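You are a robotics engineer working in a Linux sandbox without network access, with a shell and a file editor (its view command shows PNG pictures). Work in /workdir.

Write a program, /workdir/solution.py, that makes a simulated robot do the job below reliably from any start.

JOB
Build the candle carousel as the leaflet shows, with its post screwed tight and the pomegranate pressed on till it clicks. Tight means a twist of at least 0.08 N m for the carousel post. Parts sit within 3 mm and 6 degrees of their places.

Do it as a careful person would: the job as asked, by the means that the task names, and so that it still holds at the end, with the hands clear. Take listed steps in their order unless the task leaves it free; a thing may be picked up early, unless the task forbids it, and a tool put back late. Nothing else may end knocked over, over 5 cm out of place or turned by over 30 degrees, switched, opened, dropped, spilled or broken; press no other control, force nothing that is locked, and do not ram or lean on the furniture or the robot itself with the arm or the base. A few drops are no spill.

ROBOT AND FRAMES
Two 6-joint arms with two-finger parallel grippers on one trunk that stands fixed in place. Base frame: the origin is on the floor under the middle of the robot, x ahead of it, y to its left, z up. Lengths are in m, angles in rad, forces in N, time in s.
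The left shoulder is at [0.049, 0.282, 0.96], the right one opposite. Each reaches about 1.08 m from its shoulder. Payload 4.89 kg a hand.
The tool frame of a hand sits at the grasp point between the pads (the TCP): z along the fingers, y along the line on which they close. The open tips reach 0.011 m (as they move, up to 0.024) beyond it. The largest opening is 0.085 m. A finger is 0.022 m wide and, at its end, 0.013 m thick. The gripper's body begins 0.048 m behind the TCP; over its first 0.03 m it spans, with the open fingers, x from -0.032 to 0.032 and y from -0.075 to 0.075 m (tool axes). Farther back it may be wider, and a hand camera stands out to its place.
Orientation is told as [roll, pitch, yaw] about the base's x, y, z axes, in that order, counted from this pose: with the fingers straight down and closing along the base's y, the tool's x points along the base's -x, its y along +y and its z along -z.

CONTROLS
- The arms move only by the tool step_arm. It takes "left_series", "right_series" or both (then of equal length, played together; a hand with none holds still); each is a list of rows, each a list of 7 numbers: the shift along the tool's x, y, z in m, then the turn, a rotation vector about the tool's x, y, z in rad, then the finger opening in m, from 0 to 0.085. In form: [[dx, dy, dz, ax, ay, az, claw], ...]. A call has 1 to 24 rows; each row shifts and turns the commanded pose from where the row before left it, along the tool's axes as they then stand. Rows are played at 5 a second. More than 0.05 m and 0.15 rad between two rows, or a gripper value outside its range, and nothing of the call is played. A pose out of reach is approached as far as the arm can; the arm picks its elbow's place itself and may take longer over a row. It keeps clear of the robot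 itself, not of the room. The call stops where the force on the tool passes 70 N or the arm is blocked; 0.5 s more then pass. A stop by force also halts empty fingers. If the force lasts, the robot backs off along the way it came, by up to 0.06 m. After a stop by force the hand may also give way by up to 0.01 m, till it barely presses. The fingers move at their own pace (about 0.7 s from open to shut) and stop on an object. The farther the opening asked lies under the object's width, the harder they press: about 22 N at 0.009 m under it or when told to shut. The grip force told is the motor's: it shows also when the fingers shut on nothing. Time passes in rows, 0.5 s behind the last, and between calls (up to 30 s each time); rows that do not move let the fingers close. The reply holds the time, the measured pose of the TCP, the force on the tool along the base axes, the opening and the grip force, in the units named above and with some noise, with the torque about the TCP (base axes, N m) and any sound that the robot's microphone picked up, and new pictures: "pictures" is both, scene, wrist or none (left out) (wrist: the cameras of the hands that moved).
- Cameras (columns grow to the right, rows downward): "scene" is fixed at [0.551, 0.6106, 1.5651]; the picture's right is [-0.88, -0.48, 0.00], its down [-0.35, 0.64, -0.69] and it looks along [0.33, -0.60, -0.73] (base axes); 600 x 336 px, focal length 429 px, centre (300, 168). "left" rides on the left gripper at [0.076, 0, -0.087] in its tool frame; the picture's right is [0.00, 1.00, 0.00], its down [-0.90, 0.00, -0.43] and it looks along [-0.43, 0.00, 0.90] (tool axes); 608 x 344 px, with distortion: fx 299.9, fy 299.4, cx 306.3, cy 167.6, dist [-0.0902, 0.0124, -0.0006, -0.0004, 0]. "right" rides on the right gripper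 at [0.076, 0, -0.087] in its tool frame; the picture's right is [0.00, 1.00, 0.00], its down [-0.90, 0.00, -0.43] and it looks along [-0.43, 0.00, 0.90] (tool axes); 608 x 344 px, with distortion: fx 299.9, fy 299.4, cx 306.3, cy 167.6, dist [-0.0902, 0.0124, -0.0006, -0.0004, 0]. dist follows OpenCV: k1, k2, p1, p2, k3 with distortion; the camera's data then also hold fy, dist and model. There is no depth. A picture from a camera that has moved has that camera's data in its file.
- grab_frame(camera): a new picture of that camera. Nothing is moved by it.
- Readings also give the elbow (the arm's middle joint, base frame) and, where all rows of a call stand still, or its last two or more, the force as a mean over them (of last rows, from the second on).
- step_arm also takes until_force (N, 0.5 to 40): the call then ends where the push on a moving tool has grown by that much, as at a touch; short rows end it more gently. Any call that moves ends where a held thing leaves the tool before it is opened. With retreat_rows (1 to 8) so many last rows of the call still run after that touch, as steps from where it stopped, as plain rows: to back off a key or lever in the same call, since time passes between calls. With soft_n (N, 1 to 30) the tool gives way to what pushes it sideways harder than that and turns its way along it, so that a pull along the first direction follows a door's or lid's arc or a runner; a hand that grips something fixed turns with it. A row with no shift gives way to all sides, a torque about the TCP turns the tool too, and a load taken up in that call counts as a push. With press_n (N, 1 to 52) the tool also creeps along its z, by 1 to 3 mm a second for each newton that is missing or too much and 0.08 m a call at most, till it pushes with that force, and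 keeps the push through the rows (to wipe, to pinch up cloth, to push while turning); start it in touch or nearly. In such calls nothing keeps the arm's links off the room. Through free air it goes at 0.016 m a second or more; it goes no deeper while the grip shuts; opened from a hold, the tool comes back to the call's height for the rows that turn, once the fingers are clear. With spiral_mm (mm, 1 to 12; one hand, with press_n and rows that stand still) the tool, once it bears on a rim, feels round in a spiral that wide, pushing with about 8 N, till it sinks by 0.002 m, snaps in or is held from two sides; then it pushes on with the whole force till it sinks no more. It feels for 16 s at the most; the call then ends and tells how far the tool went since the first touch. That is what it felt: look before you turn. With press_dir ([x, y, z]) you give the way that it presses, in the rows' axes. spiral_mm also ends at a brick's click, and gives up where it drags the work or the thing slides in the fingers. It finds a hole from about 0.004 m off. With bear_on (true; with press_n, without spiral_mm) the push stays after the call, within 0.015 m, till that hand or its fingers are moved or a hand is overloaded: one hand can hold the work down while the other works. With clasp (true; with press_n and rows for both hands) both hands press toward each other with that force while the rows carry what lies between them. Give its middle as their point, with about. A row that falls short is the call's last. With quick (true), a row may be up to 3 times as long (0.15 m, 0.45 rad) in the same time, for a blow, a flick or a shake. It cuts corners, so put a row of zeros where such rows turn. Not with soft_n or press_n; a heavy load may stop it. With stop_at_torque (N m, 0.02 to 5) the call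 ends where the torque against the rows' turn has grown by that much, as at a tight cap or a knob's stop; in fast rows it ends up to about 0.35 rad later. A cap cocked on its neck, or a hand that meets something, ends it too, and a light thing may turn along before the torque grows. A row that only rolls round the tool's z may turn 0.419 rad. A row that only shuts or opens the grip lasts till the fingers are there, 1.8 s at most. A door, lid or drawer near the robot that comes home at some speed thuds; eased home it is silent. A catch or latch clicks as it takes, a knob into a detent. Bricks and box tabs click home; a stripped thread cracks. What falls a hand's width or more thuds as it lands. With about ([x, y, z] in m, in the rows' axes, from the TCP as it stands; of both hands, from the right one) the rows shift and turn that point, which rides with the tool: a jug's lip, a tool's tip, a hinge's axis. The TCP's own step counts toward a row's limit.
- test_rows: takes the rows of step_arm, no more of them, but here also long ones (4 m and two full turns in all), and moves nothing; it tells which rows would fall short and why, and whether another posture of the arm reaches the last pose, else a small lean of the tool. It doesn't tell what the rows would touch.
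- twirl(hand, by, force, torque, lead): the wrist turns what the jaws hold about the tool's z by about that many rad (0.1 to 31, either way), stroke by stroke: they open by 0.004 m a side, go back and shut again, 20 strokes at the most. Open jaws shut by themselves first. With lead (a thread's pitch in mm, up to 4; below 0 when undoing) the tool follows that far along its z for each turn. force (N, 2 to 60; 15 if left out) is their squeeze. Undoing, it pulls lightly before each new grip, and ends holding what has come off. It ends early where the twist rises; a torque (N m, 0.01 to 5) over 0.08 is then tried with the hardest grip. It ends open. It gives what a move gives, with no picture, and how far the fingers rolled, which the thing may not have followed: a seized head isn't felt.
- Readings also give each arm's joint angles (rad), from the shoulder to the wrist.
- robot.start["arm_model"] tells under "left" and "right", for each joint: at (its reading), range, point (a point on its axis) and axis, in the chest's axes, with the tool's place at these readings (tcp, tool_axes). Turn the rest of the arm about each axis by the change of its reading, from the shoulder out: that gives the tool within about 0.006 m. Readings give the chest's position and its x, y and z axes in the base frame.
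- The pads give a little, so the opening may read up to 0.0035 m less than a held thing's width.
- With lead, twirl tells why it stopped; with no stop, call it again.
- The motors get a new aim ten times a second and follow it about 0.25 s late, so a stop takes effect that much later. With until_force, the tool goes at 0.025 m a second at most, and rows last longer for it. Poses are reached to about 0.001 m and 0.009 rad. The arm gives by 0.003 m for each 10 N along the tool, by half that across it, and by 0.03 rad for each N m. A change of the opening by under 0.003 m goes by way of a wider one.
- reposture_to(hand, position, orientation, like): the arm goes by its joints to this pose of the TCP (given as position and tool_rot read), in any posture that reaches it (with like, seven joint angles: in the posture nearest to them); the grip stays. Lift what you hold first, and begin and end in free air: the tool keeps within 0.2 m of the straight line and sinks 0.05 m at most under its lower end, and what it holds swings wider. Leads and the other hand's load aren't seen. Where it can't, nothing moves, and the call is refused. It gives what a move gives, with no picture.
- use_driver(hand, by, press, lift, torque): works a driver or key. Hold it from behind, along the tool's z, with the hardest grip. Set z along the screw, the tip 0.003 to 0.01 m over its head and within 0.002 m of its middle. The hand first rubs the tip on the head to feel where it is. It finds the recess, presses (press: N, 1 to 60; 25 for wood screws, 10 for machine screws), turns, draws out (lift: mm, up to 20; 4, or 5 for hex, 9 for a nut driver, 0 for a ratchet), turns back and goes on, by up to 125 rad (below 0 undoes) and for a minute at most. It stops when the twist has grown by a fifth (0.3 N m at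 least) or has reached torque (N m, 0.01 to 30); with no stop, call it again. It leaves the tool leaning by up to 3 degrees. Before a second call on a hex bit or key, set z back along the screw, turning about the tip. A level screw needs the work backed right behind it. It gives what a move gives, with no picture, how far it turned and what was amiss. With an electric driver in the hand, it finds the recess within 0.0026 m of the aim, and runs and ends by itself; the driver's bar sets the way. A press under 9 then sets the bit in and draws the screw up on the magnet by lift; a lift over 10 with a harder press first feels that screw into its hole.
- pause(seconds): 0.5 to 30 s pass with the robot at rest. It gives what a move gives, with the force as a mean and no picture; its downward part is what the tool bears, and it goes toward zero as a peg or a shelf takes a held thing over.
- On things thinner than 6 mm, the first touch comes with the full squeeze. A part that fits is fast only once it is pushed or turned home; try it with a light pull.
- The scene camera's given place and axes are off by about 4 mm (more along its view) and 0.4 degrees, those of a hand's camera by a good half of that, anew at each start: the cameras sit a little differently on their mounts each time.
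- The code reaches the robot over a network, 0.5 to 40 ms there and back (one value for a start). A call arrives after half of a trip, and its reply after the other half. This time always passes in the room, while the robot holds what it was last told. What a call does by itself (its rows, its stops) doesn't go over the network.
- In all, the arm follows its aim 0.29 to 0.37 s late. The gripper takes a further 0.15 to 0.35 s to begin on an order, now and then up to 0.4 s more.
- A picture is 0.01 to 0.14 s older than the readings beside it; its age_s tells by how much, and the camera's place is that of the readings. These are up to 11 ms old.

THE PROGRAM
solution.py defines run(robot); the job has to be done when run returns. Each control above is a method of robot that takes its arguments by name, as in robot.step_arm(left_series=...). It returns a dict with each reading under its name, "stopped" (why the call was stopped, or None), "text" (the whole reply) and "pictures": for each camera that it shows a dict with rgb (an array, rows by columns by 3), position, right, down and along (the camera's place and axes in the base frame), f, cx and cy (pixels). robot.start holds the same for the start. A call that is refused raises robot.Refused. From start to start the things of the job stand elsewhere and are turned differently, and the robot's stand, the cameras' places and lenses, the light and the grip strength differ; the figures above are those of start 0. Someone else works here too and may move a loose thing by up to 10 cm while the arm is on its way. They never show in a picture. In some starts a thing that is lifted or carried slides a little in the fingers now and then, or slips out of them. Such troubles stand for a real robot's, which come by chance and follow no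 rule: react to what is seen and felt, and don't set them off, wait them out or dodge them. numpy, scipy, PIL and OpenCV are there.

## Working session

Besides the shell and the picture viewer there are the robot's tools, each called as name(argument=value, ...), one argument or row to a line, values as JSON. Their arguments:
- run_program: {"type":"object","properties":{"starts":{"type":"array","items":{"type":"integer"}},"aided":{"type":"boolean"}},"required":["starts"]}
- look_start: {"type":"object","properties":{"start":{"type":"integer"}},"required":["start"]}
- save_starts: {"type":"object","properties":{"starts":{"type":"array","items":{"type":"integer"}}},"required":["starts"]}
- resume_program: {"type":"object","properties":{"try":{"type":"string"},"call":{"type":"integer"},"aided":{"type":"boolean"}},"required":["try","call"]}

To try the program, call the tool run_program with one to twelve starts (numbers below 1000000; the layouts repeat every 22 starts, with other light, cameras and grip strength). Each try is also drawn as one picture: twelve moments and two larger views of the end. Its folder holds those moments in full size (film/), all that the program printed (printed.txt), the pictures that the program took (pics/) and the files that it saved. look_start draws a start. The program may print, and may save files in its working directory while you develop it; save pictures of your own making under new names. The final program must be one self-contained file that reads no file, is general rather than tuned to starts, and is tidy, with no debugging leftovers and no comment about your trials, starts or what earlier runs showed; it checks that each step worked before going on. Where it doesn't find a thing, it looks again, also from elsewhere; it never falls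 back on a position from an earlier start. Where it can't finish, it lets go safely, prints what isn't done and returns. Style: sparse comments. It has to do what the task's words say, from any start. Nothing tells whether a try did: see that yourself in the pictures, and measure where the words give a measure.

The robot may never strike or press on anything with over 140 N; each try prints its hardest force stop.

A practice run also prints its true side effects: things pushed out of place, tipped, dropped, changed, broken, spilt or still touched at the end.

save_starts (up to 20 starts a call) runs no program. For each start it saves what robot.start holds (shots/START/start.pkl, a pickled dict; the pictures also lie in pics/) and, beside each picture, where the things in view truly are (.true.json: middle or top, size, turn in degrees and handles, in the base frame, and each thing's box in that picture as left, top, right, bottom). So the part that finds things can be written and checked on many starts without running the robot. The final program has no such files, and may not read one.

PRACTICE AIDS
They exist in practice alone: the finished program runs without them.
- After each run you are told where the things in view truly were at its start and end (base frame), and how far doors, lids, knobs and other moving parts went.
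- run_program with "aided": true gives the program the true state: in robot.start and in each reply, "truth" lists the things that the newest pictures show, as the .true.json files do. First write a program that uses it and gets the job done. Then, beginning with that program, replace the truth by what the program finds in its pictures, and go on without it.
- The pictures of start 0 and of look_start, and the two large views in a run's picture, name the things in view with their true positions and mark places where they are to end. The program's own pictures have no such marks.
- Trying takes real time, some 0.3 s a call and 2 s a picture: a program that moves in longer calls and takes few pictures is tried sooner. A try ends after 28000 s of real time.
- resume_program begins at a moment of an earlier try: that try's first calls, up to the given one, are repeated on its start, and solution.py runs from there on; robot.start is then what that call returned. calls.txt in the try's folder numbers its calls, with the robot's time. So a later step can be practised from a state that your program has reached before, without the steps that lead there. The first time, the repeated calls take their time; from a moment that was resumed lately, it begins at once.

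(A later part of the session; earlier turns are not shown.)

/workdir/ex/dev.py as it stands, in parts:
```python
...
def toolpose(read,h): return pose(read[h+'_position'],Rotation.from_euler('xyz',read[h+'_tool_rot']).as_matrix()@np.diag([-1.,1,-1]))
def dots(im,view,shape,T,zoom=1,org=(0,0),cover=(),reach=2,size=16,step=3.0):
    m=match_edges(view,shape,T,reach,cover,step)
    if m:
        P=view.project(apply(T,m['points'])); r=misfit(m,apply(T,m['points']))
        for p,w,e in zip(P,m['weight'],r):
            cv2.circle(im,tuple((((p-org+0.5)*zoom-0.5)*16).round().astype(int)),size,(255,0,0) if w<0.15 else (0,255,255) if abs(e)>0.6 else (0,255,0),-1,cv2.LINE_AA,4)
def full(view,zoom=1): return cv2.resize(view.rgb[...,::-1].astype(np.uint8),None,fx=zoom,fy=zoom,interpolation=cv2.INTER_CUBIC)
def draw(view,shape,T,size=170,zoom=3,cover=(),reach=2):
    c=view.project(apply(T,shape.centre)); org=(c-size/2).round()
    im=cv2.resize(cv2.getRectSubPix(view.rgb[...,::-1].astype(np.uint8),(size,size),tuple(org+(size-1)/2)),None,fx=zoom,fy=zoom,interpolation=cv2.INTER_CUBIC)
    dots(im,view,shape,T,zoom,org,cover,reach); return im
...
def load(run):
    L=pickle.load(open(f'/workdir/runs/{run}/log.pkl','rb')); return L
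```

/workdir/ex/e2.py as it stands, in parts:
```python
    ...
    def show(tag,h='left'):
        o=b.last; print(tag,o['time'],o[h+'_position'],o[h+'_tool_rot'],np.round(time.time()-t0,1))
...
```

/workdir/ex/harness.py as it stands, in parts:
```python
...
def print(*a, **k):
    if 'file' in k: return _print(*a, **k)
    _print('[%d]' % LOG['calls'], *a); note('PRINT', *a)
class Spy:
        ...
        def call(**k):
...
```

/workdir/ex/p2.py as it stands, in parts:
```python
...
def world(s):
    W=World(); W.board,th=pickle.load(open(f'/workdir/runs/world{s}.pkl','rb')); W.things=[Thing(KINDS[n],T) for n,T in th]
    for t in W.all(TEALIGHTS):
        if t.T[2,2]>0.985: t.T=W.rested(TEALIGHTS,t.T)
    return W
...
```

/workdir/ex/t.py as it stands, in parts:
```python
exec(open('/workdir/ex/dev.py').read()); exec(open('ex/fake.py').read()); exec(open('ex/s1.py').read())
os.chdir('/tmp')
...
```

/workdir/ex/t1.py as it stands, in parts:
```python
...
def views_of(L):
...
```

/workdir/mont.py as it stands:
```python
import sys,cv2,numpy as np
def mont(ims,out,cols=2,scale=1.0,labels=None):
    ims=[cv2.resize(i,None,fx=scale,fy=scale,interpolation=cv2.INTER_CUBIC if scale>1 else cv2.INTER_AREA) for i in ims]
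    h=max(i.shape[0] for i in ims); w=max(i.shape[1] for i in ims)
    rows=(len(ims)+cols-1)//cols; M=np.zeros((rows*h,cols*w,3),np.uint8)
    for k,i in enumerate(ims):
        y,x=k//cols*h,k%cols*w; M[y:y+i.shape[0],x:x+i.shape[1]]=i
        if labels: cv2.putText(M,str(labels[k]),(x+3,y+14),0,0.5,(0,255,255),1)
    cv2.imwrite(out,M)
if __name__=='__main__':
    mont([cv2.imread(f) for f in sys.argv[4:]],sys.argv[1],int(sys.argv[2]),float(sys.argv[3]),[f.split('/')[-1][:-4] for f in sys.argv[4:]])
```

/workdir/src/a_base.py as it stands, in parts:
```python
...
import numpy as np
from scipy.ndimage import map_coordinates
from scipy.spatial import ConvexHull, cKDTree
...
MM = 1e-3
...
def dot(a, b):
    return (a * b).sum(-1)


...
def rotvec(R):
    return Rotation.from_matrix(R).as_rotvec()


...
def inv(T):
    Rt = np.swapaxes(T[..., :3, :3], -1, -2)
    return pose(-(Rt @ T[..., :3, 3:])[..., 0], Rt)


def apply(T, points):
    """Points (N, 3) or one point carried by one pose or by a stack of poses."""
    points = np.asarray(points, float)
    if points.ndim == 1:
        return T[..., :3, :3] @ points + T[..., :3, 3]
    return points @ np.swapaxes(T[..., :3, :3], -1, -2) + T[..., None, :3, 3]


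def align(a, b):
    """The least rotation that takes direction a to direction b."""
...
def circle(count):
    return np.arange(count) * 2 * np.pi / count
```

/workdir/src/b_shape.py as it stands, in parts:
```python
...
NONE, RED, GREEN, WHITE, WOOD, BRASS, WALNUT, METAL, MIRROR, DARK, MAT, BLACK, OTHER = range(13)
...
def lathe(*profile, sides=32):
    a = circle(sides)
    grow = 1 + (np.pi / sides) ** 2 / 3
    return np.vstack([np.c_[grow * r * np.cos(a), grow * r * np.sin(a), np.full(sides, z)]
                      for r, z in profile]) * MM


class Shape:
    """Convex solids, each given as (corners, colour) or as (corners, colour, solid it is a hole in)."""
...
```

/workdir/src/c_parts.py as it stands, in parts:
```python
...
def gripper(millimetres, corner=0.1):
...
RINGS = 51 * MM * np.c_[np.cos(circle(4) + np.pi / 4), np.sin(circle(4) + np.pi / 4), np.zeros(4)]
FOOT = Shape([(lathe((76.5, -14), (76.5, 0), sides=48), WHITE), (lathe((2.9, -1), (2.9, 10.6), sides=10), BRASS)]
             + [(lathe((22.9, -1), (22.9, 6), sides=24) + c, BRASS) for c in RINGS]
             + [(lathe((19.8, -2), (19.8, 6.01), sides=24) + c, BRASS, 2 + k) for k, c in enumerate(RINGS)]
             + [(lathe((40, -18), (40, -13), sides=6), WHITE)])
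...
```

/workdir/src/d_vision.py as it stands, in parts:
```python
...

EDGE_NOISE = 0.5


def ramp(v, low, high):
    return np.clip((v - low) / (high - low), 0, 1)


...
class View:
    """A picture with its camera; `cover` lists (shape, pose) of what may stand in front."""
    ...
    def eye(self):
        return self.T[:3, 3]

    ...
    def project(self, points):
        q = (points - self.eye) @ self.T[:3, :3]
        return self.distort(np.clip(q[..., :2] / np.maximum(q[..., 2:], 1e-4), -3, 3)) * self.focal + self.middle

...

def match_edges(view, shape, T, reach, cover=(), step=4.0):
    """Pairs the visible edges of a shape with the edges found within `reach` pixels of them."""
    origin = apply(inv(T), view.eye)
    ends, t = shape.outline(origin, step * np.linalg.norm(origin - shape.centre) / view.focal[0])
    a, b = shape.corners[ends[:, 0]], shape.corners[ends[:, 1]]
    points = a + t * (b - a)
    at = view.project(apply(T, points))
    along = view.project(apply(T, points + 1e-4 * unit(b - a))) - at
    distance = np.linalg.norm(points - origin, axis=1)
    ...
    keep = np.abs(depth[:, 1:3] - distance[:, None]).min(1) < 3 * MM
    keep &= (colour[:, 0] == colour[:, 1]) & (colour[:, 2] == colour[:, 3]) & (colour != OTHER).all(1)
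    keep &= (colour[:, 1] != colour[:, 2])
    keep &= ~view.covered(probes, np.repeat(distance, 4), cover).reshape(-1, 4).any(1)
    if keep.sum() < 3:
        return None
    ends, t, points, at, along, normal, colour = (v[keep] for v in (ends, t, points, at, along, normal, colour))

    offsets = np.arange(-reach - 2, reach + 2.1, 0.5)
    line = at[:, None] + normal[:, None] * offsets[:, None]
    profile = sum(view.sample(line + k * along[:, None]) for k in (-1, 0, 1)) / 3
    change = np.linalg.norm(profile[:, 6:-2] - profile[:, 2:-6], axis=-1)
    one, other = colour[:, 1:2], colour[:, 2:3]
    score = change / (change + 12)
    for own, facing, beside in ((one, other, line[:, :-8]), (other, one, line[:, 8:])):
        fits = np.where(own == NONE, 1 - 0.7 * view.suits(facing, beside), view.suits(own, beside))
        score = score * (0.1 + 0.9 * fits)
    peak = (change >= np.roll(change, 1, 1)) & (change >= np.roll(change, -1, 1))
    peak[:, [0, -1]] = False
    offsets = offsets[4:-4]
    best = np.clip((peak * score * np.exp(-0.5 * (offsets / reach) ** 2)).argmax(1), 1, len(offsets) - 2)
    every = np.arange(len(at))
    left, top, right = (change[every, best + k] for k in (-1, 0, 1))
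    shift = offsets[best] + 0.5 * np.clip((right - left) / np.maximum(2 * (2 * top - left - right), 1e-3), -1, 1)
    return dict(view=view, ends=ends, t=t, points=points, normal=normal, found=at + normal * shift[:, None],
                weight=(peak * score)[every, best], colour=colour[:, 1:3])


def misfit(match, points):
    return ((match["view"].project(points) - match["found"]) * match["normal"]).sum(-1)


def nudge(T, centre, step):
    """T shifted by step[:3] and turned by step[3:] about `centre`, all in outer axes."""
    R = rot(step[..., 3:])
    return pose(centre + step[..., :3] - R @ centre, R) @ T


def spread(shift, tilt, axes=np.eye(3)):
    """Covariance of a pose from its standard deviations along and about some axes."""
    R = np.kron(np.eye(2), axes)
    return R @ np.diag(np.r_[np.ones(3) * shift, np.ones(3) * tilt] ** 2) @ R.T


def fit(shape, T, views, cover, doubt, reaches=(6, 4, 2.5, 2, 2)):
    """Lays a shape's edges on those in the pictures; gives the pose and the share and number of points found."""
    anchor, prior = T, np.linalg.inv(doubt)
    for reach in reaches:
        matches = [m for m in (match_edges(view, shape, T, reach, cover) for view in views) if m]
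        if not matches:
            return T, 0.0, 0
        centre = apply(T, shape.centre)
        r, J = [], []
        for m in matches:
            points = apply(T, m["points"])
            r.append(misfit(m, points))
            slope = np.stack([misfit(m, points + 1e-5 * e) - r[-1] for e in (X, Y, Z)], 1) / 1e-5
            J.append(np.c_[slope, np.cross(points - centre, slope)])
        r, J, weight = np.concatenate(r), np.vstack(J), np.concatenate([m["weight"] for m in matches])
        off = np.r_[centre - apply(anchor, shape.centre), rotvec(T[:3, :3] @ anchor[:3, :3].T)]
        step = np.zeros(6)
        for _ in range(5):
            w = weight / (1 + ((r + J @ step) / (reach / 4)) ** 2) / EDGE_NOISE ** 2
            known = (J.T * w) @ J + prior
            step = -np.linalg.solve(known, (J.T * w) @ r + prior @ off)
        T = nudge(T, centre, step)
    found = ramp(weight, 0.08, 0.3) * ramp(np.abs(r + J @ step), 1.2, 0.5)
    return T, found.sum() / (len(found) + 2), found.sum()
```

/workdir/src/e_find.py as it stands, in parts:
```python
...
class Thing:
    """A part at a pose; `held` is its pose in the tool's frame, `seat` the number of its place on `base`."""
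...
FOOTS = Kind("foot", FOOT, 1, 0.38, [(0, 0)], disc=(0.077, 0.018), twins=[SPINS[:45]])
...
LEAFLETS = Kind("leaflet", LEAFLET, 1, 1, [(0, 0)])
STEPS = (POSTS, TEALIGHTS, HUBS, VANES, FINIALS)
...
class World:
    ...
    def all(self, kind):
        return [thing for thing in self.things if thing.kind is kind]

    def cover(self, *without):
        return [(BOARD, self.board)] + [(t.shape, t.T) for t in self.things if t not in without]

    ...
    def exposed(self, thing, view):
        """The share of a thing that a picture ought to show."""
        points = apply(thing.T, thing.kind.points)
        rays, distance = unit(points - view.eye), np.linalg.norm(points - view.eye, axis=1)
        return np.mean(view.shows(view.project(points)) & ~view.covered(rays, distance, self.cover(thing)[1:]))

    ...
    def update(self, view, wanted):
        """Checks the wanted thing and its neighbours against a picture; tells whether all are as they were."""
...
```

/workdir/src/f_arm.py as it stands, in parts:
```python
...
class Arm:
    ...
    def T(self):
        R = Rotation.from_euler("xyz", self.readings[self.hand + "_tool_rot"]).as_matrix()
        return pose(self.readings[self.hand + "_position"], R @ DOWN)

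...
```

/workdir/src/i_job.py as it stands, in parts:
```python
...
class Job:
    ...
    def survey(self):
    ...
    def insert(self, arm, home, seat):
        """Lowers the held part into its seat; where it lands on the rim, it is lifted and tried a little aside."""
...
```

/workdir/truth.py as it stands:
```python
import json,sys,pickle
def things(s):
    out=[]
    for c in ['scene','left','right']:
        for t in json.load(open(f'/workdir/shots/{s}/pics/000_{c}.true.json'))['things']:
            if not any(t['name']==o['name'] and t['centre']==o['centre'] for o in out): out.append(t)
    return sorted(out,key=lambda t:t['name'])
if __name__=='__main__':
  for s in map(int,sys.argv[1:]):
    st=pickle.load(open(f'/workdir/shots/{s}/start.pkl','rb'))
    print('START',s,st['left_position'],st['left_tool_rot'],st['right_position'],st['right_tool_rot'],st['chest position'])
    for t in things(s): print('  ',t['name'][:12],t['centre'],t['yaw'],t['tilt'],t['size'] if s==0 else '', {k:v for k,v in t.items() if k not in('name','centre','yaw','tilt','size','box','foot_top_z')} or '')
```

```bash
cd /workdir/runs; head -48 015_start0/notes.txt; echo; head -32 015_start10/notes.txt; sed -n 60,125p 015_start10/moves.txt | cut -c1-210
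```

```text
[10] take post [ 0.945 -0.02   0.817] tilt 0 left grip 2 pitch -30 skew 0.0
[11]   refit post True offset 4.5
[11] PRINT things near a post aren't where they were
[11] take post [ 0.949 -0.021  0.817] tilt 0 left grip 2 pitch -30 skew 0.0
[12]   refit post True offset 0.2
[20]   load 0.79 mm [ 3.6 -0.3 -3.4] deg [ 0.1  2.4 -0.1]
[20]   base foot 0.68 mm [-0.4  0.4  0.6] deg [-0.1  0.1  0.2]
[21]   load 0.83 mm [-0.  -0.1  0. ] deg [ 0.  0. -0.]
[34]   insert post True calls 13 end mm [-1.8  1.5  6. ] deg [ 0.   0.1 -0.1]
[36]   verify post share 0.86 n 134 mm [1.1 0.7 4.8] deg [ -0.3  -1.9 -15. ]
[37]   verify post share 0.91 n 295 mm [1.1 0.8 5.1] deg [  0.1   0.4 -12.7]
[38]   base foot 0.68 mm [-1.9 -0.4 -0.1] deg [ 0.1 -0.  -0.5]
[50]   base foot 0.67 mm [-0.9 -0.2 -0.2] deg [ 0.1  0.  -0.6]
[50]   verify post share 0.68 n 87 mm [-1.5  0.  -0.1] deg [ 0.1 -0.4  0.1]
[51]   verify post share 0.79 n 217 mm [-2.1  0.   0.5] deg [0.2 0.1 0.8]
[51] take tealight [ 0.883 -0.153  0.748] tilt 0 right grip 2 pitch -10 skew 0.0
[53]   refit tealight True offset 0.7
[60]   load 0.93 mm [ 0.7 -0.1 -0.8] deg [ 0.1  0.1 -0. ]
[60]   base foot 0.68 mm [0.4 0.4 1.1] deg [-0.1 -0.1  1. ]
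[61]   load 0.94 mm [ 0.1  0.  -0.1] deg [ 0.1  0.1 -0. ]
[69]   insert tealight True calls 8 end mm [ 0.4 -0.3  2. ] deg [-0.2  0.1  0. ]
[71]   verify tealight share 0.84 n 82 mm [-0.  -0.3  2.3] deg [ 0.8  3.1 -1. ]
[72]   verify tealight share 0.85 n 155 mm [-1.3 -0.2  1. ] deg [ 1.7  3.9 -1. ]
[72] take tealight [0.936 0.156 0.747] tilt 0 left grip 2 pitch -10 skew 0.0
[74]   refit tealight True offset 0.5
[86]   load 0.94 mm [ 0.7  0.  -1. ] deg [-0.1 -0.3  0. ]
[86]   base foot 0.58 mm [ 0.2 -0.3 -0.5] deg [-0.   0.1 -0.2]
[87]   load 0.90 mm [ 0.1 -0.   0. ] deg [-0.1  0.3  0. ]
[92]   insert tealight True calls 5 end mm [0.2 0.  2. ] deg [ 0.2 -0.3  0.2]
[94]   verify tealight share 0.87 n 84 mm [0.5 0.3 3.2] deg [3.1 1.7 0.5]
[95]   verify tealight share 0.97 n 179 mm [-1.3 -0.2  1.1] deg [-0.4  0.4 -0.4]
[95] take tealight [0.881 0.261 0.747] tilt 0 left grip 4 pitch 10 skew 0.0
[96]   refit tealight True offset 0.2
[102]   load 0.80 mm [ 1.7  0.1 -2.6] deg [ 0.1 -0.1  0. ]
[102]   base foot 0.81 mm [ 0.   0.2 -0.2] deg [-0.1 -0.2 -0.1]
[103]   load 0.83 mm [-0.4 -0.   0.4] deg [ 0.  -0.1  0. ]
[180]   insert tealight False calls 77 end mm [-1.6 -0.3  8.5] deg [-0.3  0.  -0.2]
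[181] PRINT the tealight didn't go in
[182]   load 0.81 mm [ 0.6  0.  -0.6] deg [0.1 0.5 0. ]
[182]   base foot 0.85 mm [0.2 0.2 0.2] deg [-0.1 -0.2  0.2]
[183]   load 0.82 mm [-0.2 -0.   0.3] deg [0. 0. 0.]
[263]   insert tealight False calls 80 end mm [-1.7 -0.3  8.9] deg [0.2 0.1 0.2]
[264] PRINT the tealight didn't go in
[265]   load 0.81 mm [ 0.3  0.  -0.4] deg [0.1 0.  0. ]
[265]   base foot 0.85 mm [ 0.   0.2 -0. ] deg [-0.  -0.1 -0. ]
[266]   load 0.81 mm [-0.6 -0.   0.6] deg [ 0.  -0.5  0. ]
[360]   insert tealight False calls 94 end mm [-2.  -0.7  8.4] deg [-0.6 -0.  -0.2]
[361] PRINT the tealight didn't go in

[10] take post [0.895 0.03  0.817] tilt 0 left grip 3 pitch -15 skew 0.0
[11]   refit post True offset 3.6
[17]   load 0.71 mm [2.5 0.2 0.9] deg [-0.1  2.9  0. ]
[17]   base foot 0.45 mm [-0.4 -0.  -0.6] deg [-0.1 -0.1  0.7]
[18]   load 0.72 mm [-0.4 -0.1  2.3] deg [-0.   0.9  0. ]
[35]   insert post True calls 17 end mm [-1.7  1.3  6.2] deg [0.1 0.3 0.2]
[37]   verify post share 0.85 n 121 mm [-1.8  0.9  4.5] deg [ -0.1  -0.2 -15.8]
[38]   verify post share 0.83 n 242 mm [-1.   1.   5.9] deg [  0.1   0.2 -14.6]
[39]   base foot 0.57 mm [-0.  -0.6 -0.1] deg [ 0.2  0.  -1.7]
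[51]   base foot 0.55 mm [ 0.3 -0.1  0.1] deg [ 0.2  0.  -0.1]
[51]   verify post share 0.66 n 84 mm [-1.6  0.3 -0.2] deg [ 0.2 -0.5  0.3]
[52]   verify post share 0.70 n 200 mm [-1.3 -0.   1.3] deg [0.2 0.1 0.5]
[52] take tealight [ 0.926 -0.176  0.747] tilt 0 right grip 2 pitch -10 skew 0.0
[54]   refit tealight True offset 0.6
[61]   load 0.92 mm [ 0.5 -0.  -0.8] deg [ 0.  -0.2  0. ]
[61]   base foot 0.66 mm [-0.3 -0.   2.3] deg [-0.2  0.   1. ]
[62]   load 0.93 mm [ 0.1 -0.  -0.1] deg [ 0.1  0.1 -0. ]
[88]   insert tealight True calls 26 end mm [ 0.8 -0.2  1.7] deg [ 0.  -0.   0.4]
[90]   verify tealight share 0.85 n 86 mm [1.4 0.1 3.2] deg [ 2.5  1.2 -0.6]
[91]   verify tealight share 0.98 n 180 mm [-1.1 -0.1  0.4] deg [ 0.3  0.8 -1.3]
[91] take tealight [0.664 0.321 0.746] tilt 7 left grip 4 pitch 10 skew 0.0
[93]   refit tealight True offset 1.2
[100]   load 0.74 mm [ 2.2  0.  -2.7] deg [ 0.  -0.5  0. ]
[100]   base foot 0.55 mm [ 0.4  0.2 -0.6] deg [0.1 0.1 0. ]
[101]   load 0.73 mm [ 0.5 -0.1 -0.5] deg [0.  0.6 0. ]
[186]   insert tealight False calls 85 end mm [-1.9 -0.2  9.3] deg [ 0.1 -0.1 -0.1]
[187] PRINT the tealight didn't go in
[187] PRINT no free way for the left hand
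[187] PRINT no free way for the left hand
[187] PRINT no free way for the left hand
[187] PRINT no free way for the left hand
[187] PRINT no free way for the left hand
60 step_arm right 2 {} t 245.4 [0.9172, -0.1777, 0.8085] F [-0.6, -0.4, 0.2] w 0.0381 
61 step_arm right 19 {'pictures': 'wrist'} t 250.8 [0.6903, 0.1169, 0.8218] F [-0.1, 0.4, 0.0] w 0.0381 
62 step_arm right 7 {'pictures': 'wrist'} t 253.8 [0.6892, 0.065, 0.8016] F [0.1, -0.3, 0.5] w 0.0381 
63 step_arm right 1 {} t 255.0 [0.6914, 0.0659, 0.7975] F [-0.8, 0.2, -0.9] w 0.0381 
64 step_arm right 1 {} t 255.9 [0.6913, 0.0659, 0.7971] F [-0.1, 0.7, 0.2] w 0.0381 
65 step_arm right 1 {} t 256.8 [0.6912, 0.0658, 0.797] F [0.0, 0.7, 0.9] w 0.0381 
66 step_arm right 7 {'until_force': 2} t 258.5 [0.6906, 0.0667, 0.793] F [0.1, 0.1, 0.6] w 0.0381 stopped in row 6 (right hand): the force on the tool changed by as much as was asked; the commanded pose now lie
67 step_arm right 2 {} t 259.6 [0.6907, 0.0664, 0.7977] F [-0.7, 1.0, 0.1] w 0.0381 
68 step_arm right 1 {} t 260.5 [0.6915, 0.0656, 0.7976] F [-1.1, 0.2, 0.2] w 0.0381 
69 step_arm right 1 {} t 261.5 [0.6904, 0.0652, 0.7976] F [0.8, 0.0, 0.3] w 0.0381 
70 step_arm right 1 {} t 262.4 [0.691, 0.0642, 0.7967] F [-0.3, -0.2, -0.3] w 0.0381 
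71 step_arm right 1 {} t 263.3 [0.6914, 0.0657, 0.7974] F [0.0, 0.5, 0.3] w 0.0381 
72 step_arm right 1 {} t 264.2 [0.6915, 0.0657, 0.7975] F [-0.6, -0.2, 0.7] w 0.0381 
73 step_arm right 1 {} t 265.1 [0.691, 0.0643, 0.7977] F [-0.5, 0.5, -0.2] w 0.0381 
74 step_arm right 8 {'until_force': 2} t 266.7 [0.6905, 0.0643, 0.7939] F [-0.1, 0.5, 0.3] w 0.0381 stopped in row 6 (right hand): the force on the tool changed by as much as was asked; the commanded pose now l
75 step_arm right 1 {} t 267.6 [0.6904, 0.0642, 0.7977] F [-0.3, 0.2, 0.1] w 0.0381 
76 step_arm right 1 {} t 268.5 [0.6914, 0.067, 0.7976] F [0.3, -0.7, 0.1] w 0.0381 
77 step_arm right 1 {} t 269.4 [0.6905, 0.0662, 0.7974] F [-0.7, 0.3, 0.2] w 0.0381 
78 step_arm right 1 {} t 270.4 [0.6911, 0.0677, 0.7973] F [0.7, 0.1, 1.0] w 0.0381 
79 step_arm right 1 {} t 271.3 [0.6915, 0.0667, 0.7972] F [0.4, -0.6, 0.1] w 0.0381 
80 step_arm right 1 {} t 272.2 [0.6915, 0.0668, 0.7972] F [0.4, -1.0, 0.4] w 0.0381 
81 step_arm right 1 {} t 273.1 [0.69, 0.0673, 0.7972] F [-0.8, 0.2, -0.6] w 0.0381 
82 step_arm right 7 {'until_force': 2} t 274.9 [0.6901, 0.0669, 0.7927] F [0.1, 0.3, 0.7] w 0.0381 stopped in row 7 (right hand): the force on the tool changed by as much as was asked; the commanded pose now li
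83 step_arm right 2 {} t 276.1 [0.6899, 0.0669, 0.7977] F [-0.2, -0.1, 0.7] w 0.0381 
84 step_arm right 1 {} t 277.0 [0.6904, 0.0662, 0.7965] F [0.2, 0.2, 0.4] w 0.0381 
85 step_arm right 1 {} t 277.9 [0.6893, 0.0657, 0.7977] F [-0.6, 0.1, 0.3] w 0.0381 
86 step_arm right 1 {} t 278.8 [0.6902, 0.0661, 0.7974] F [0.8, 0.5, 0.4] w 0.0381 
87 step_arm right 8 {'until_force': 2} t 281.1 [0.6902, 0.0662, 0.7902] F [-0.4, -0.3, -0.3] w 0.0381 
88 step_arm right 4 {'until_force': 3} t 282.3 [0.6902, 0.0662, 0.79] F [-0.1, -0.3, 1.1] w 0.0381 stopped in row 3 (right hand): the force on the tool changed by as much as was asked; the commanded pose now li
89 step_arm right 2 {} t 283.8 [0.6902, 0.0662, 0.7899] F [-0.1, -0.1, 0.0] w 0.0445 
90 step_arm right 7 {'pictures': 'wrist'} t 285.9 [0.6808, 0.0663, 0.8447] F [0.0, 0.7, 0.0] w 0.0445 
91 step_arm right 10 {'pictures': 'wrist'} t 289.1 [0.6904, 0.0716, 0.877] F [-0.3, 0.9, 0.0] w 0.0445 
92 step_arm right 15 {} t 297.6 [0.4385, -0.2849, 1.0805] F [-0.1, 0.5, -0.1] w 0.0445 
93 step_arm left 10 {'pictures': 'wrist'} t 300.4 [0.6607, 0.3264, 0.8234] F [-0.8, -0.5, 0.1] w 0.0525 
94 step_arm left 3 {'until_force': 5} t 302.9 [0.6663, 0.3265, 0.7884] F [0.2, -0.8, 0.1] w 0.0525 
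95 step_arm left 1 {} t 303.8 [0.6674, 0.3259, 0.7892] F [-0.5, 0.3, 0.2] w 0.0525 
96 step_arm left 7 {'until_force': 4} t 305.9 [0.6664, 0.3231, 0.7704] F [0.4, 0.1, -0.4] w 0.0525 
97 step_arm left 2 {} t 308.1 [0.6664, 0.3231, 0.7707] F [0.7, 0.2, -0.1] w 0.0377 
98 step_arm left 3 {'until_force': 12} t 309.4 [0.6664, 0.3227, 0.7779] F [0.3, -0.3, 0.0] w 0.0377 
99 step_arm left 2 {} t 310.5 [0.6687, 0.3279, 0.8074] F [0.4, 0.1, -0.4] w 0.0377 
100 step_arm left 12 {'pictures': 'wrist'} t 313.9 [0.7689, 0.1157, 0.8251] F [-0.6, -0.1, -0.3] w 0.0377 
101 step_arm left 7 {'pictures': 'wrist'} t 317.6 [0.7721, 0.0659, 0.7998] F [1.0, 0.7, 0.4] w 0.0377 
102 step_arm left 1 {} t 318.8 [0.7723, 0.0663, 0.7943] F [0.4, 0.4, 0.4] w 0.0377 
103 step_arm left 1 {} t 319.8 [0.7713, 0.0656, 0.7942] F [0.4, 0.2, 0.0] w 0.0377 
104 step_arm left 1 {} t 320.7 [0.7719, 0.0663, 0.794] F [0.4, -0.3, 0.0] w 0.0377 
105 step_arm left 7 {'until_force': 2} t 322.1 [0.7718, 0.0662, 0.7927] F [-0.8, 0.3, 0.1] w 0.0377 stopped in row 4 (left hand): the force on the tool changed by as much as was asked; the commanded pose now li
106 step_arm left 1 {} t 323.0 [0.772, 0.0662, 0.7947] F [1.1, -0.3, -0.3] w 0.0377 
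107 step_arm left 1 {} t 323.9 [0.7715, 0.0651, 0.7947] F [0.1, 0.5, -0.3] w 0.0377 
108 step_arm left 1 {} t 324.8 [0.7717, 0.0654, 0.7947] F [0.6, -0.7, 0.1] w 0.0377 
109 step_arm left 8 {'until_force': 2} t 326.2 [0.7715, 0.0652, 0.7926] F [-0.2, 0.7, 0.1] w 0.0377 stopped in row 4 (left hand): the force on the tool changed by as much as was asked; the commanded pose now li
110 step_arm left 1 {} t 327.1 [0.7719, 0.0644, 0.7946] F [0.7, -0.2, -0.8] w 0.0377 
111 step_arm left 1 {} t 328.0 [0.7723, 0.0678, 0.7942] F [0.2, -0.6, 0.3] w 0.0377 
112 step_arm left 1 {} t 328.9 [0.7716, 0.0665, 0.7944] F [-0.2, -0.2, -1.4] w 0.0377 
113 step_arm left 1 {} t 329.9 [0.7716, 0.0666, 0.7944] F [0.5, 0.5, 0.2] w 0.0377 
114 step_arm left 1 {} t 330.8 [0.7716, 0.0666, 0.7944] F [0.7, 0.1, -0.1] w 0.0377 
115 step_arm left 1 {} t 331.7 [0.7722, 0.0677, 0.7945] F [0.0, -0.6, -0.3] w 0.0377 
116 step_arm left 1 {} t 332.6 [0.7718, 0.0666, 0.7942] F [-0.5, -0.7, -0.2] w 0.0377 
117 step_arm left 7 {'until_force': 2} t 334.0 [0.7714, 0.0668, 0.7923] F [0.0, -0.9, 0.4] w 0.0377 stopped in row 4 (left hand): the force on the tool changed by as much as was asked; the commanded pose now li
118 step_arm left 1 {} t 334.9 [0.7721, 0.0669, 0.7942] F [0.1, -0.4, -0.3] w 0.0377 
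119 step_arm left 1 {} t 335.8 [0.7703, 0.0662, 0.7943] F [0.0, 0.0, -0.5] w 0.0377 
120 step_arm left 1 {} t 336.8 [0.7702, 0.0663, 0.7941] F [-0.9, -0.3, -0.6] w 0.0377 
121 step_arm left 1 {} t 337.8 [0.7718, 0.0658, 0.7942] F [-0.4, -0.4, -0.2] w 0.0377 
122 step_arm left 1 {} t 338.7 [0.7708, 0.0653, 0.7951] F [-0.1, 0.2, 0.3] w 0.0377 
123 step_arm left 1 {} t 339.8 [0.7706, 0.0662, 0.7941] F [0.3, 0.6, 0.5] w 0.0377 
124 step_arm left 1 {} t 340.7 [0.7711, 0.0665, 0.7944] F [1.7, 0.5, -0.9] w 0.0377 
125 step_arm left 8 {'until_force': 2} t 342.4 [0.771, 0.0662, 0.7916] F [-1.1, 0.6, -0.2] w 0.0377 stopped in row 6 (left hand): the force on the tool changed by as much as was asked; the commanded pose now li
```

```bash
cd /workdir/ex; cat >> dev.py <<'EOF'
KINDS={k.name:k for k in (FOOTS,*STEPS,LEAFLETS)}
def state(run,n=None):
    ns=sorted(int(f.split('state')[-1][:-4]) for f in glob.glob(f'/workdir/runs/{run}/state*.pkl'))
    k=max([m for m in ns if n is None or m<=n] or ns[:1]); return pickle.load(open(f'/workdir/runs/{run}/state{k}.pkl','rb'))
def getview(run,n):
    e=pickle.load(open(f'/workdir/runs/{run}/view{n}.pkl','rb')); h=e['cam']; T=toolpose(e['read'],h)
    cam=[a for a in state(run)['arms'] if a['hand']==h][0]['camera']
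    v=View(e['pic'],T@cam,[(gripper(round(e['read'][h+'_gripper_width']/MM)),T)]); v.tool=T; v.hand=h; v.n=n; return v
def events(run): return pickle.load(open(f'/workdir/runs/{run}/events.pkl','rb'))
def getworld(run,n):
    S=state(run,n); W=World(); W.__dict__.update(S['world']); W.things=[]
    for d in S['world']['things']:
        t=Thing(KINDS[d['kind']],d['T']); t.__dict__.update({k:v for k,v in d.items() if k not in('kind','shape')}); W.things.append(t)
    for t in W.things: t.base=None if t.base is None else W.things[t.base]
    return W
def diff(A,B,axes=np.eye(4)):
    return 'mm %s deg %s'%(np.round((B[:3,3]-A[:3,3])@axes[:3,:3]*1000,1),np.round(np.degrees(rotvec(B[:3,:3]@A[:3,:3].T)@axes[:3,:3]),1))
EOF
sed -i 's/^KINDS=.*//' p2.py
cat > show.py <<'EOF'
# show.py run:call[:kind[:size]] ...  overlays of the fits made at those calls
from dev import *
ims=[]
for a in sys.argv[1:]:
    p=a.split(':'); run,n=p[0],int(p[1]); v=getview(run,n)
    if len(p)==2:
        im=full(v,1.3)
        if os.path.exists(f'/workdir/runs/{run}/events.pkl'):
          for e in events(run):
            if e[0]==n: dots(im,v,KINDS[e[2]].shape,e[4][0],1.3,size=14)
        ims.append(im); continue
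    e=[e for e in events(run) if e[0]==n and e[2].startswith(p[2])][-1]; size=int(p[3]) if len(p)>3 else 130
    ims.append(draw(v,KINDS[e[2]].shape,e[4][0],size,520/size))
mont(ims,'/workdir/v.png',2 if ims[0].shape[1]>600 else 3,labels=sys.argv[1:])
EOF
python show.py 015_start10:100:tea 015_start10:61:tea 015_start0:102:tea 015_start0:20:post:220 015_start10:61:foot:330 015_start10:17:foot:260
python - <<'EOF'
import pickle,numpy as np
print([round((pickle.load(open(f'/workdir/runs/world{s}.pkl','rb'))[0][2,3]-0.739)*1000,1) for s in range(22)])
print([round(([T for n,T in pickle.load(open(f'/workdir/runs/world{s}.pkl','rb'))[1] if n=='foot'][0][2,3]-0.757)*1000,1) for s in range(22)])
EOF
```

```text
[np.float64(-0.6), np.float64(-0.5), np.float64(-0.5), np.float64(-0.7), np.float64(-0.6), np.float64(-0.4), np.float64(-0.5), np.float64(-0.6), np.float64(-0.5), np.float64(-0.6), np.float64(-0.4), np.float64(-0.5), np.float64(-0.4), np.float64(-0.8), np.float64(-0.5), np.float64(-0.5), np.float64(-0.6), np.float64(-0.5), np.float64(-0.4), np.float64(-0.3), np.float64(-0.3), np.float64(-0.9)]
[np.float64(-2.1), np.float64(-2.0), np.float64(-3.1), np.float64(-1.6), np.float64(-1.7), np.float64(-1.7), np.float64(-1.5), np.float64(-2.1), np.float64(-1.9), np.float64(-2.1), np.float64(-1.6), np.float64(-1.5), np.float64(-1.7), np.float64(-1.5), np.float64(-1.9), np.float64(-1.8), np.float64(-1.5), np.float64(-1.6), np.float64(-1.4), np.float64(-2.0), np.float64(-1.7), np.float64(-1.6)]
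```

View /workdir/v.png

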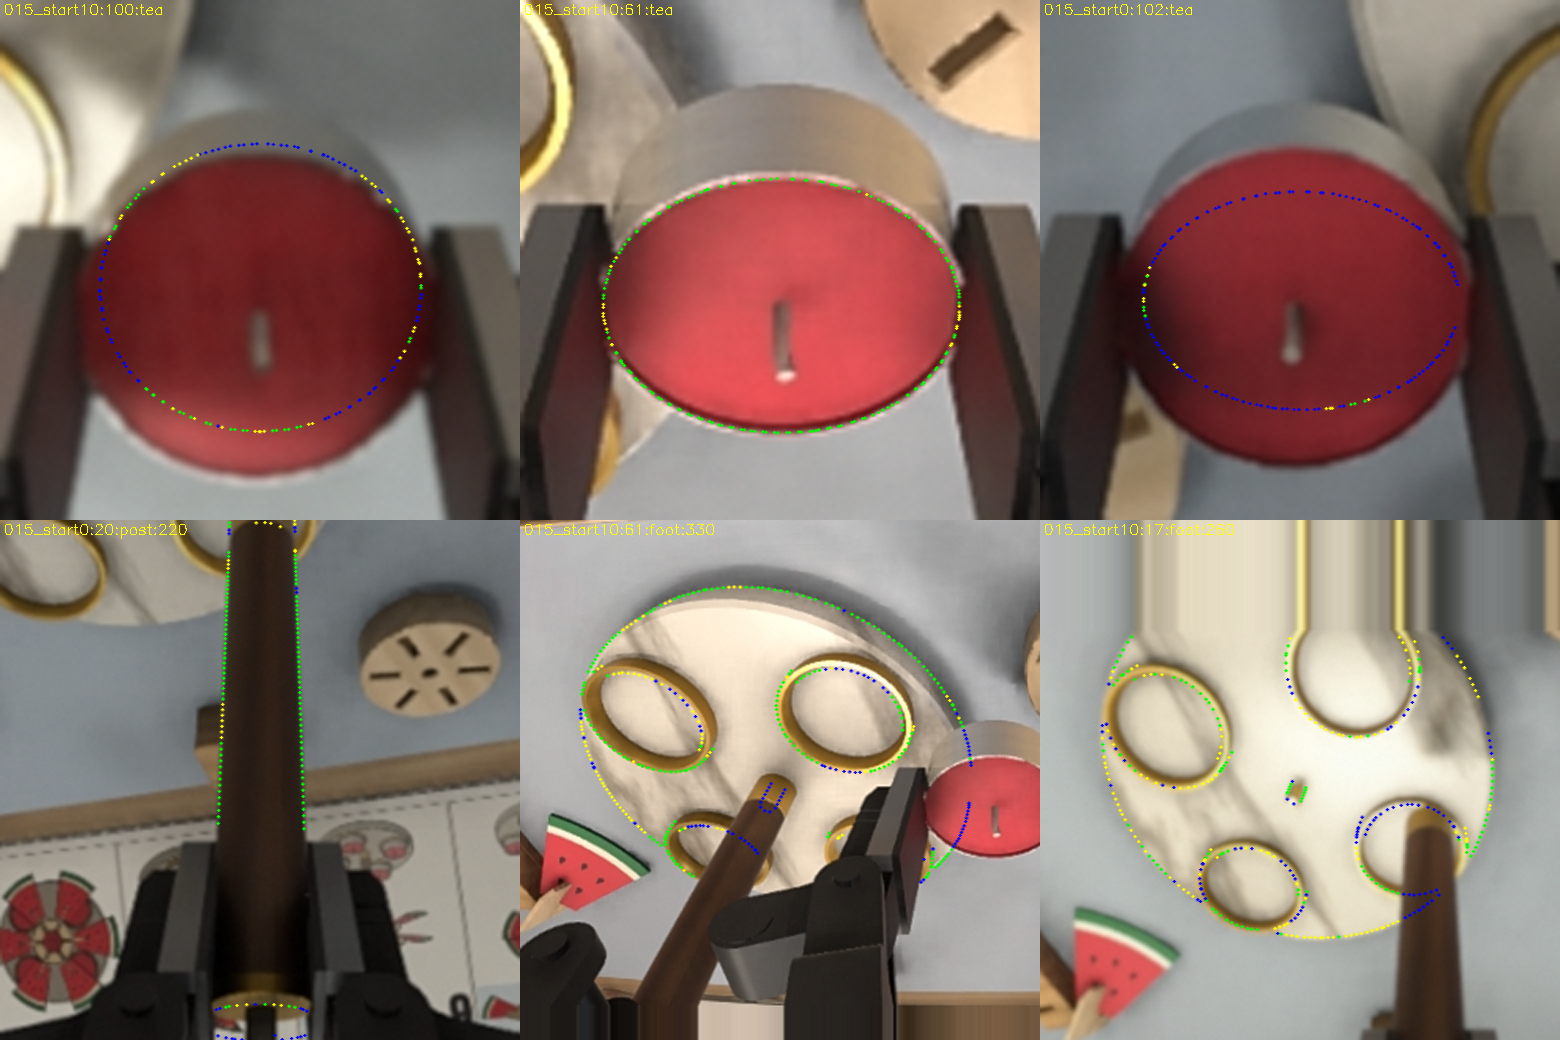

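```bash
cd /workdir/ex; python - <<'EOF'
import sys; sys.path.insert(0,'/workdir')
import truth
seen=set()
for s in (10,21):
  for t in truth.things(s):
    if t['name'] not in seen: seen.add(t['name']); print(t['name'],t['centre'],t['size'],t['yaw'],t.get('foot_top_z'))
EOF
cat > t8.py <<'EOF'
from dev import *
ims=[]
for run,n in (('015_start10',61),('015_start10',52),('015_start0',72)):
    v=getview(run,n); W=getworld(run,n); f=W.all(FOOTS)[0]; T=f.T.copy(); T[:3,:3]=align(T[:3,2],Z)@T[:3,:3]; T[2,3]=0.757
    T,s,c=fit(FOOT,T,[v],W.cover(f),spread((0.003,0.003,1e-6),(1e-6,1e-6,0.05)))
    print(T[:3,3],s,c)
    cen=v.project(apply(T,(0,0,0))); z=2.6; size=300; org=(cen-size/2).round()
    im=cv2.resize(cv2.getRectSubPix(v.rgb[...,::-1].astype(np.uint8),(size,size),tuple(org+(size-1)/2)),None,fx=z,fy=z,interpolation=cv2.INTER_CUBIC)
    a=circle(60); C=np.c_[np.cos(a),np.sin(a),0*a]
    for P in [C*0.0765,C*0.0765-0.014*Z]+[c+C[::2]*r+h*Z for c in RINGS for r,h in((0.0229,0.006),(0.0198,0.006))]:
        for p in v.project(apply(T,P)): cv2.circle(im,tuple((((p-org+0.5)*z-0.5)*16).round().astype(int)),14,(255,0,0),-1,cv2.LINE_AA,4)
    ims.append(im)
mont(ims[:2],'/workdir/v.png',2)
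EOF
python t8.py
```

```text
carousel board [0.785, 0.03, 0.746] [0.7, 0.31, 0.033] -90.0 [0.73, 0.763]
carousel post [0.895, 0.03, 0.817] [0.016, 0.016, 0.156] 0.0 [0.739, 0.895]
marble carousel foot [0.73, 0.03, 0.753] [0.154, 0.154, 0.029] -90.0 [0.739, 0.768]
melon vane [0.68, 0.246, 0.759] [0.078, 0.052, 0.033] 90.0 [0.74, 0.779]
pomegranate finial [0.868, -0.273, 0.765] [0.028, 0.028, 0.052] -84.0 [0.739, 0.791]
red tealight [0.725, 0.336, 0.751] [0.038, 0.038, 0.024] 46.0 [0.739, 0.763]
slotted wooden hub [0.68, 0.155, 0.748] [0.056, 0.056, 0.018] 15.0 [0.739, 0.757]
[0.73  0.03  0.757] 0.6299163200171549 161.25857792439166
[0.729 0.029 0.757] 0.4273446687588974 76.06735103908373
[ 0.777 -0.02   0.757] 0.6570698456932741 172.15229957163783
```

View /workdir/v.png

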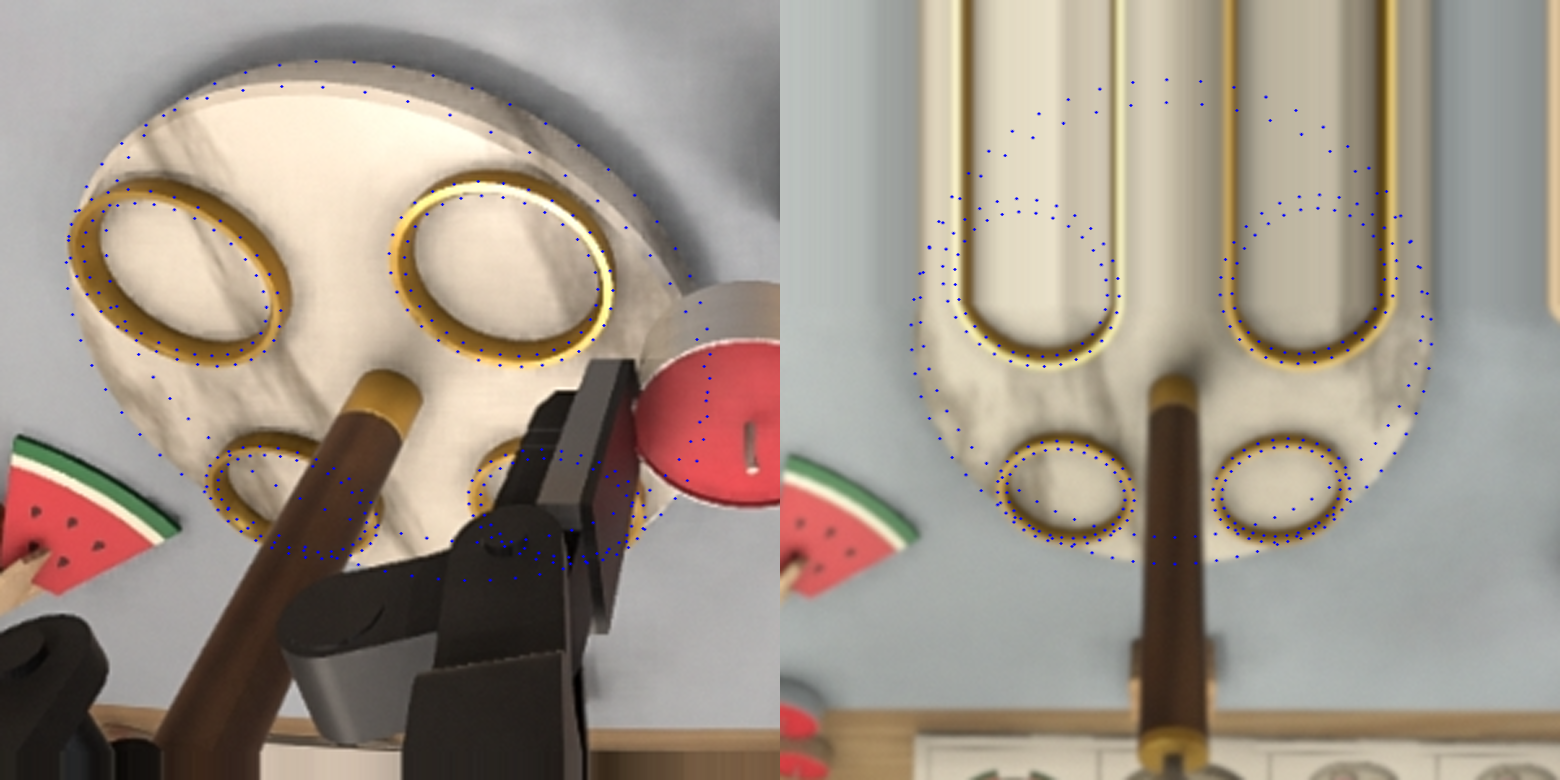

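```bash
cd /workdir; cat > sub.py <<'EOF'
def sub(f,a,b,n=1):
    f=f if f.startswith('/') else '/workdir/src/'+[x for x in __import__('os').listdir('/workdir/src') if x.startswith(f+'_')][0]
    s=open(f).read(); assert s.count(a)>=1,(f,a); assert n==0 or s.count(a)==1,(f,a,s.count(a)); open(f,'w').write(s.replace(a,b))
EOF
python - <<'EOF'
from sub import sub
sub('d','def match_edges(view, shape, T, reach, cover=(), step=4.0):','def match_edges(view, shape, T, reach, cover=(), swell=0.0, step=4.0):')
sub('d','''
    offsets = np.arange(-reach - 2, reach + 2.1, 0.5)
''','''
    outward = 1.0 * (colour[:, 2] == NONE) - (colour[:, 1] == NONE)
    at = at + normal * outward[:, None] * swell
    offsets = np.arange(-reach - 2, reach + 2.1, 0.5)
''')
sub('d','''weight=(peak * score)[every, best], colour=colour[:, 1:3])''','''weight=(peak * score)[every, best], outward=outward)''')
s=open('/workdir/src/d_vision.py').read()
i=s.index('def fit(')
open('/workdir/src/d_vision.py','w').write(s[:i]+'''def fit(shape, T, views, cover, doubt, reaches=(6, 4, 2.5, 2, 2)):
    """Lays a shape's edges on those in the pictures; gives the pose and the share and number of points found.

    Blur and reflections let a silhouette swell or shrink, so that is fitted too."""
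    anchor, prior, swell = T, np.linalg.inv(block_diag(doubt, SWELL ** 2)), 0.0
    for reach in reaches:
        matches = [m for m in (match_edges(view, shape, T, reach, cover, swell) for view in views) if m]
        if not matches:
            return T, 0.0, 0
        centre = apply(T, shape.centre)
        r, J = [], []
        for m in matches:
            points = apply(T, m["points"])
            error = misfit(m, points)
            slope = np.stack([misfit(m, points + 1e-5 * e) - error for e in (X, Y, Z)], 1) / 1e-5
            r.append(error + swell * m["outward"])
            J.append(np.c_[slope, np.cross(points - centre, slope), m["outward"]])
        r, J, weight = np.concatenate(r), np.vstack(J), np.concatenate([m["weight"] for m in matches])
        off = np.r_[centre - apply(anchor, shape.centre), rotvec(T[:3, :3] @ anchor[:3, :3].T), swell]
        step = np.zeros(7)
        for _ in range(5):
            w = weight / (1 + ((r + J @ step) / (reach / 4)) ** 2) / EDGE_NOISE ** 2
            step = -np.linalg.solve((J.T * w) @ J + prior, (J.T * w) @ r + prior @ off)
        T, swell = nudge(T, centre, step[:6]), swell + step[6]
    found = ramp(weight, 0.08, 0.3) * ramp(np.abs(r + J @ step), 1.2, 0.5)
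    return T, found.sum() / (len(found) + 2), found.sum()
''')
sub('d','EDGE_NOISE = 0.5\n','EDGE_NOISE = 0.5\nSWELL = 0.7\n')
sub('a','from scipy.ndimage','from scipy.linalg import block_diag\nfrom scipy.ndimage')
sub('/workdir/ex/dev.py','m=match_edges(view,shape,T,reach,cover,step)','m=match_edges(view,shape,T,reach,cover,0,step)')
EOF
cd ex; cat > ba5.py <<'EOF'
from dev import *
def bundle(make,p0,obs,iters=4,sig=1.0,reach=2.5):
    """obs: list of dict(views,T,cover,doubt)"""
    p=dict(p0); keys=list(p)
    for it in range(iters):
        S=Shape(make(**p)); D=[(np.vstack([s[0] for s in make(**dict(p,**{k:p[k]+0.01}))])-S.corners)/0.01 for k in keys]
        H=np.eye(len(keys))/sig**2; g=np.array([p[k]-p0[k] for k in keys])/sig**2; shares=[]; rs=[]
        for o in obs:
            o['T'],sh,n=fit(S,o['T'],o['views'],o['cover'],o['doubt'],(3,2)); shares.append(sh)
            R=[];J=[];Wt=[]
            for v in o['views']:
                m=match_edges(v,S,o['T'],reach,o['cover'])
                if not m: continue
                P=apply(o['T'],m['points']); r=misfit(m,P); sl=np.stack([misfit(m,P+1e-5*e)-r for e in (X,Y,Z)],1)/1e-5
                dp=[dot(sl,(d[m['ends'][:,0]]*(1-m['t'])+d[m['ends'][:,1]]*m['t'])@o['T'][:3,:3].T) for d in D]
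                J.append(np.c_[sl,np.cross(P-apply(o['T'],S.centre),sl),np.array(dp).T]); R.append(r); Wt.append(m['weight']/(1+(r/0.7)**2)/0.25)
            if not R: continue
            r,J,w=np.concatenate(R),np.vstack(J),np.concatenate(Wt); A=(J.T*w)@J; b=(J.T*w)@r; A[:6,:6]+=np.linalg.inv(o['doubt'])
            K=A[6:,:6]@np.linalg.inv(A[:6,:6]); H+=A[6:,6:]-K@A[:6,6:]; g+=b[6:]-K@b[:6]; rs.append(np.sqrt((w*r*r).sum()/w.sum()))
        d=-np.linalg.solve(H,g)
        for k,x in zip(keys,d): p[k]+=x
        print('share %.3f rms %.3f'%(np.mean(shares),np.mean(rs)),{k:round(float(v),2) for k,v in p.items()},flush=True)
    return p
def foot(R=77,top=74,ch=3,low=14,c=51,ro=22.9,ri=19.8,h=6,sr=2.9,sh=10.6):
    RINGS=c*MM*np.c_[np.cos(circle(4)+np.pi/4),np.sin(circle(4)+np.pi/4),np.zeros(4)]
    return ([(lathe((R,-low),(R,-ch),(top,0),sides=48),WHITE),(lathe((sr,-1),(sr,sh),sides=10),BRASS)]+[(lathe((ro,-1),(ro,h),sides=24)+c,BRASS) for c in RINGS]
      +[(lathe((ri,-2),(ri,h+0.01),sides=24)+c,BRASS,2+k) for k,c in enumerate(RINGS)]+[(lathe((40,-18),(40,-13),sides=6),WHITE)])
if __name__=='__main__':
    from t1 import survey,views_of
    from p2 import world
    obs=[]; FL=spread((0.003,0.003,1e-6),(1e-6,1e-6,0.05))
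    def flat(T): T=T.copy(); T[:3,:3]=align(T[:3,2],Z)@T[:3,:3]; T[2,3]=0.757; return T
    if sys.argv[1]=='s':
      for s in range(0,22,2):
        V=views_of(survey(s)); W=world(s); f=W.all(FOOTS)[0]
        for v in V[2:]:
            if W.exposed(f,v)>0.7: obs.append(dict(views=[v],T=flat(f.T),cover=W.cover(f),doubt=FL))
    else:
      for run in ('015_start0','015_start10'):
        for e in events(run):
            if e[1]=='sight_base' and e[0]<200:
                v=getview(run,e[0]); W=getworld(run,e[0]); f=W.all(FOOTS)[0]
                for t in W.things:
                    if t.held is not None: t.T=v.tool@t.held
                obs.append(dict(views=[v],T=flat(f.T),cover=W.cover(f),doubt=FL))
    print(len(obs))
    bundle(foot,dict(R=77,top=74,ch=3,low=14,c=51,ro=22.9,ri=19.8,h=6,sr=2.9,sh=10.6),obs,5)
EOF
python ba5.py s > /tmp/a.txt & python ba5.py c; wait; cat /tmp/a.txt
```

```text
12
share 0.606 rms 0.518 {'R': 77.17, 'top': 74.45, 'ch': 3.01, 'low': 14.35, 'c': 51.14, 'ro': 22.97, 'ri': 19.92, 'h': 5.29, 'sr': 2.98, 'sh': 10.05}
share 0.646 rms 0.484 {'R': 77.1, 'top': 74.86, 'ch': 2.68, 'low': 14.06, 'c': 51.1, 'ro': 22.96, 'ri': 19.95, 'h': 5.32, 'sr': 3.04, 'sh': 10.14}
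share 0.665 rms 0.481 {'R': 76.97, 'top': 75.12, 'ch': 2.32, 'low': 13.73, 'c': 51.01, 'ro': 22.92, 'ri': 19.95, 'h': 5.55, 'sr': 3.04, 'sh': 10.2}
share 0.663 rms 0.476 {'R': 76.94, 'top': 75.16, 'ch': 2.23, 'low': 13.68, 'c': 50.99, 'ro': 22.92, 'ri': 19.98, 'h': 5.56, 'sr': 3.04, 'sh': 10.28}
share 0.659 rms 0.480 {'R': 76.9, 'top': 75.22, 'ch': 2.16, 'low': 13.56, 'c': 50.96, 'ro': 22.9, 'ri': 19.99, 'h': 5.63, 'sr': 3.06, 'sh': 10.01}
44
share 0.601 rms 0.526 {'R': 76.86, 'top': 74.33, 'ch': 2.73, 'low': 15.25, 'c': 51.05, 'ro': 23.09, 'ri': 19.66, 'h': 4.56, 'sr': 2.97, 'sh': 9.36}
share 0.626 rms 0.511 {'R': 76.81, 'top': 74.58, 'ch': 2.54, 'low': 15.33, 'c': 51.05, 'ro': 23.17, 'ri': 19.54, 'h': 3.84, 'sr': 3.02, 'sh': 8.93}
share 0.643 rms 0.493 {'R': 76.65, 'top': 75.11, 'ch': 1.9, 'low': 14.58, 'c': 50.96, 'ro': 23.15, 'ri': 19.41, 'h': 3.98, 'sr': 3.0, 'sh': 9.24}
share 0.653 rms 0.493 {'R': 76.54, 'top': 75.4, 'ch': 1.45, 'low': 14.09, 'c': 50.89, 'ro': 23.13, 'ri': 19.32, 'h': 4.1, 'sr': 3.01, 'sh': 9.43}
share 0.651 rms 0.493 {'R': 76.45, 'top': 75.69, 'ch': 1.08, 'low': 13.63, 'c': 50.84, 'ro': 23.09, 'ri': 19.26, 'h': 4.3, 'sr': 2.99, 'sh': 9.74}
```

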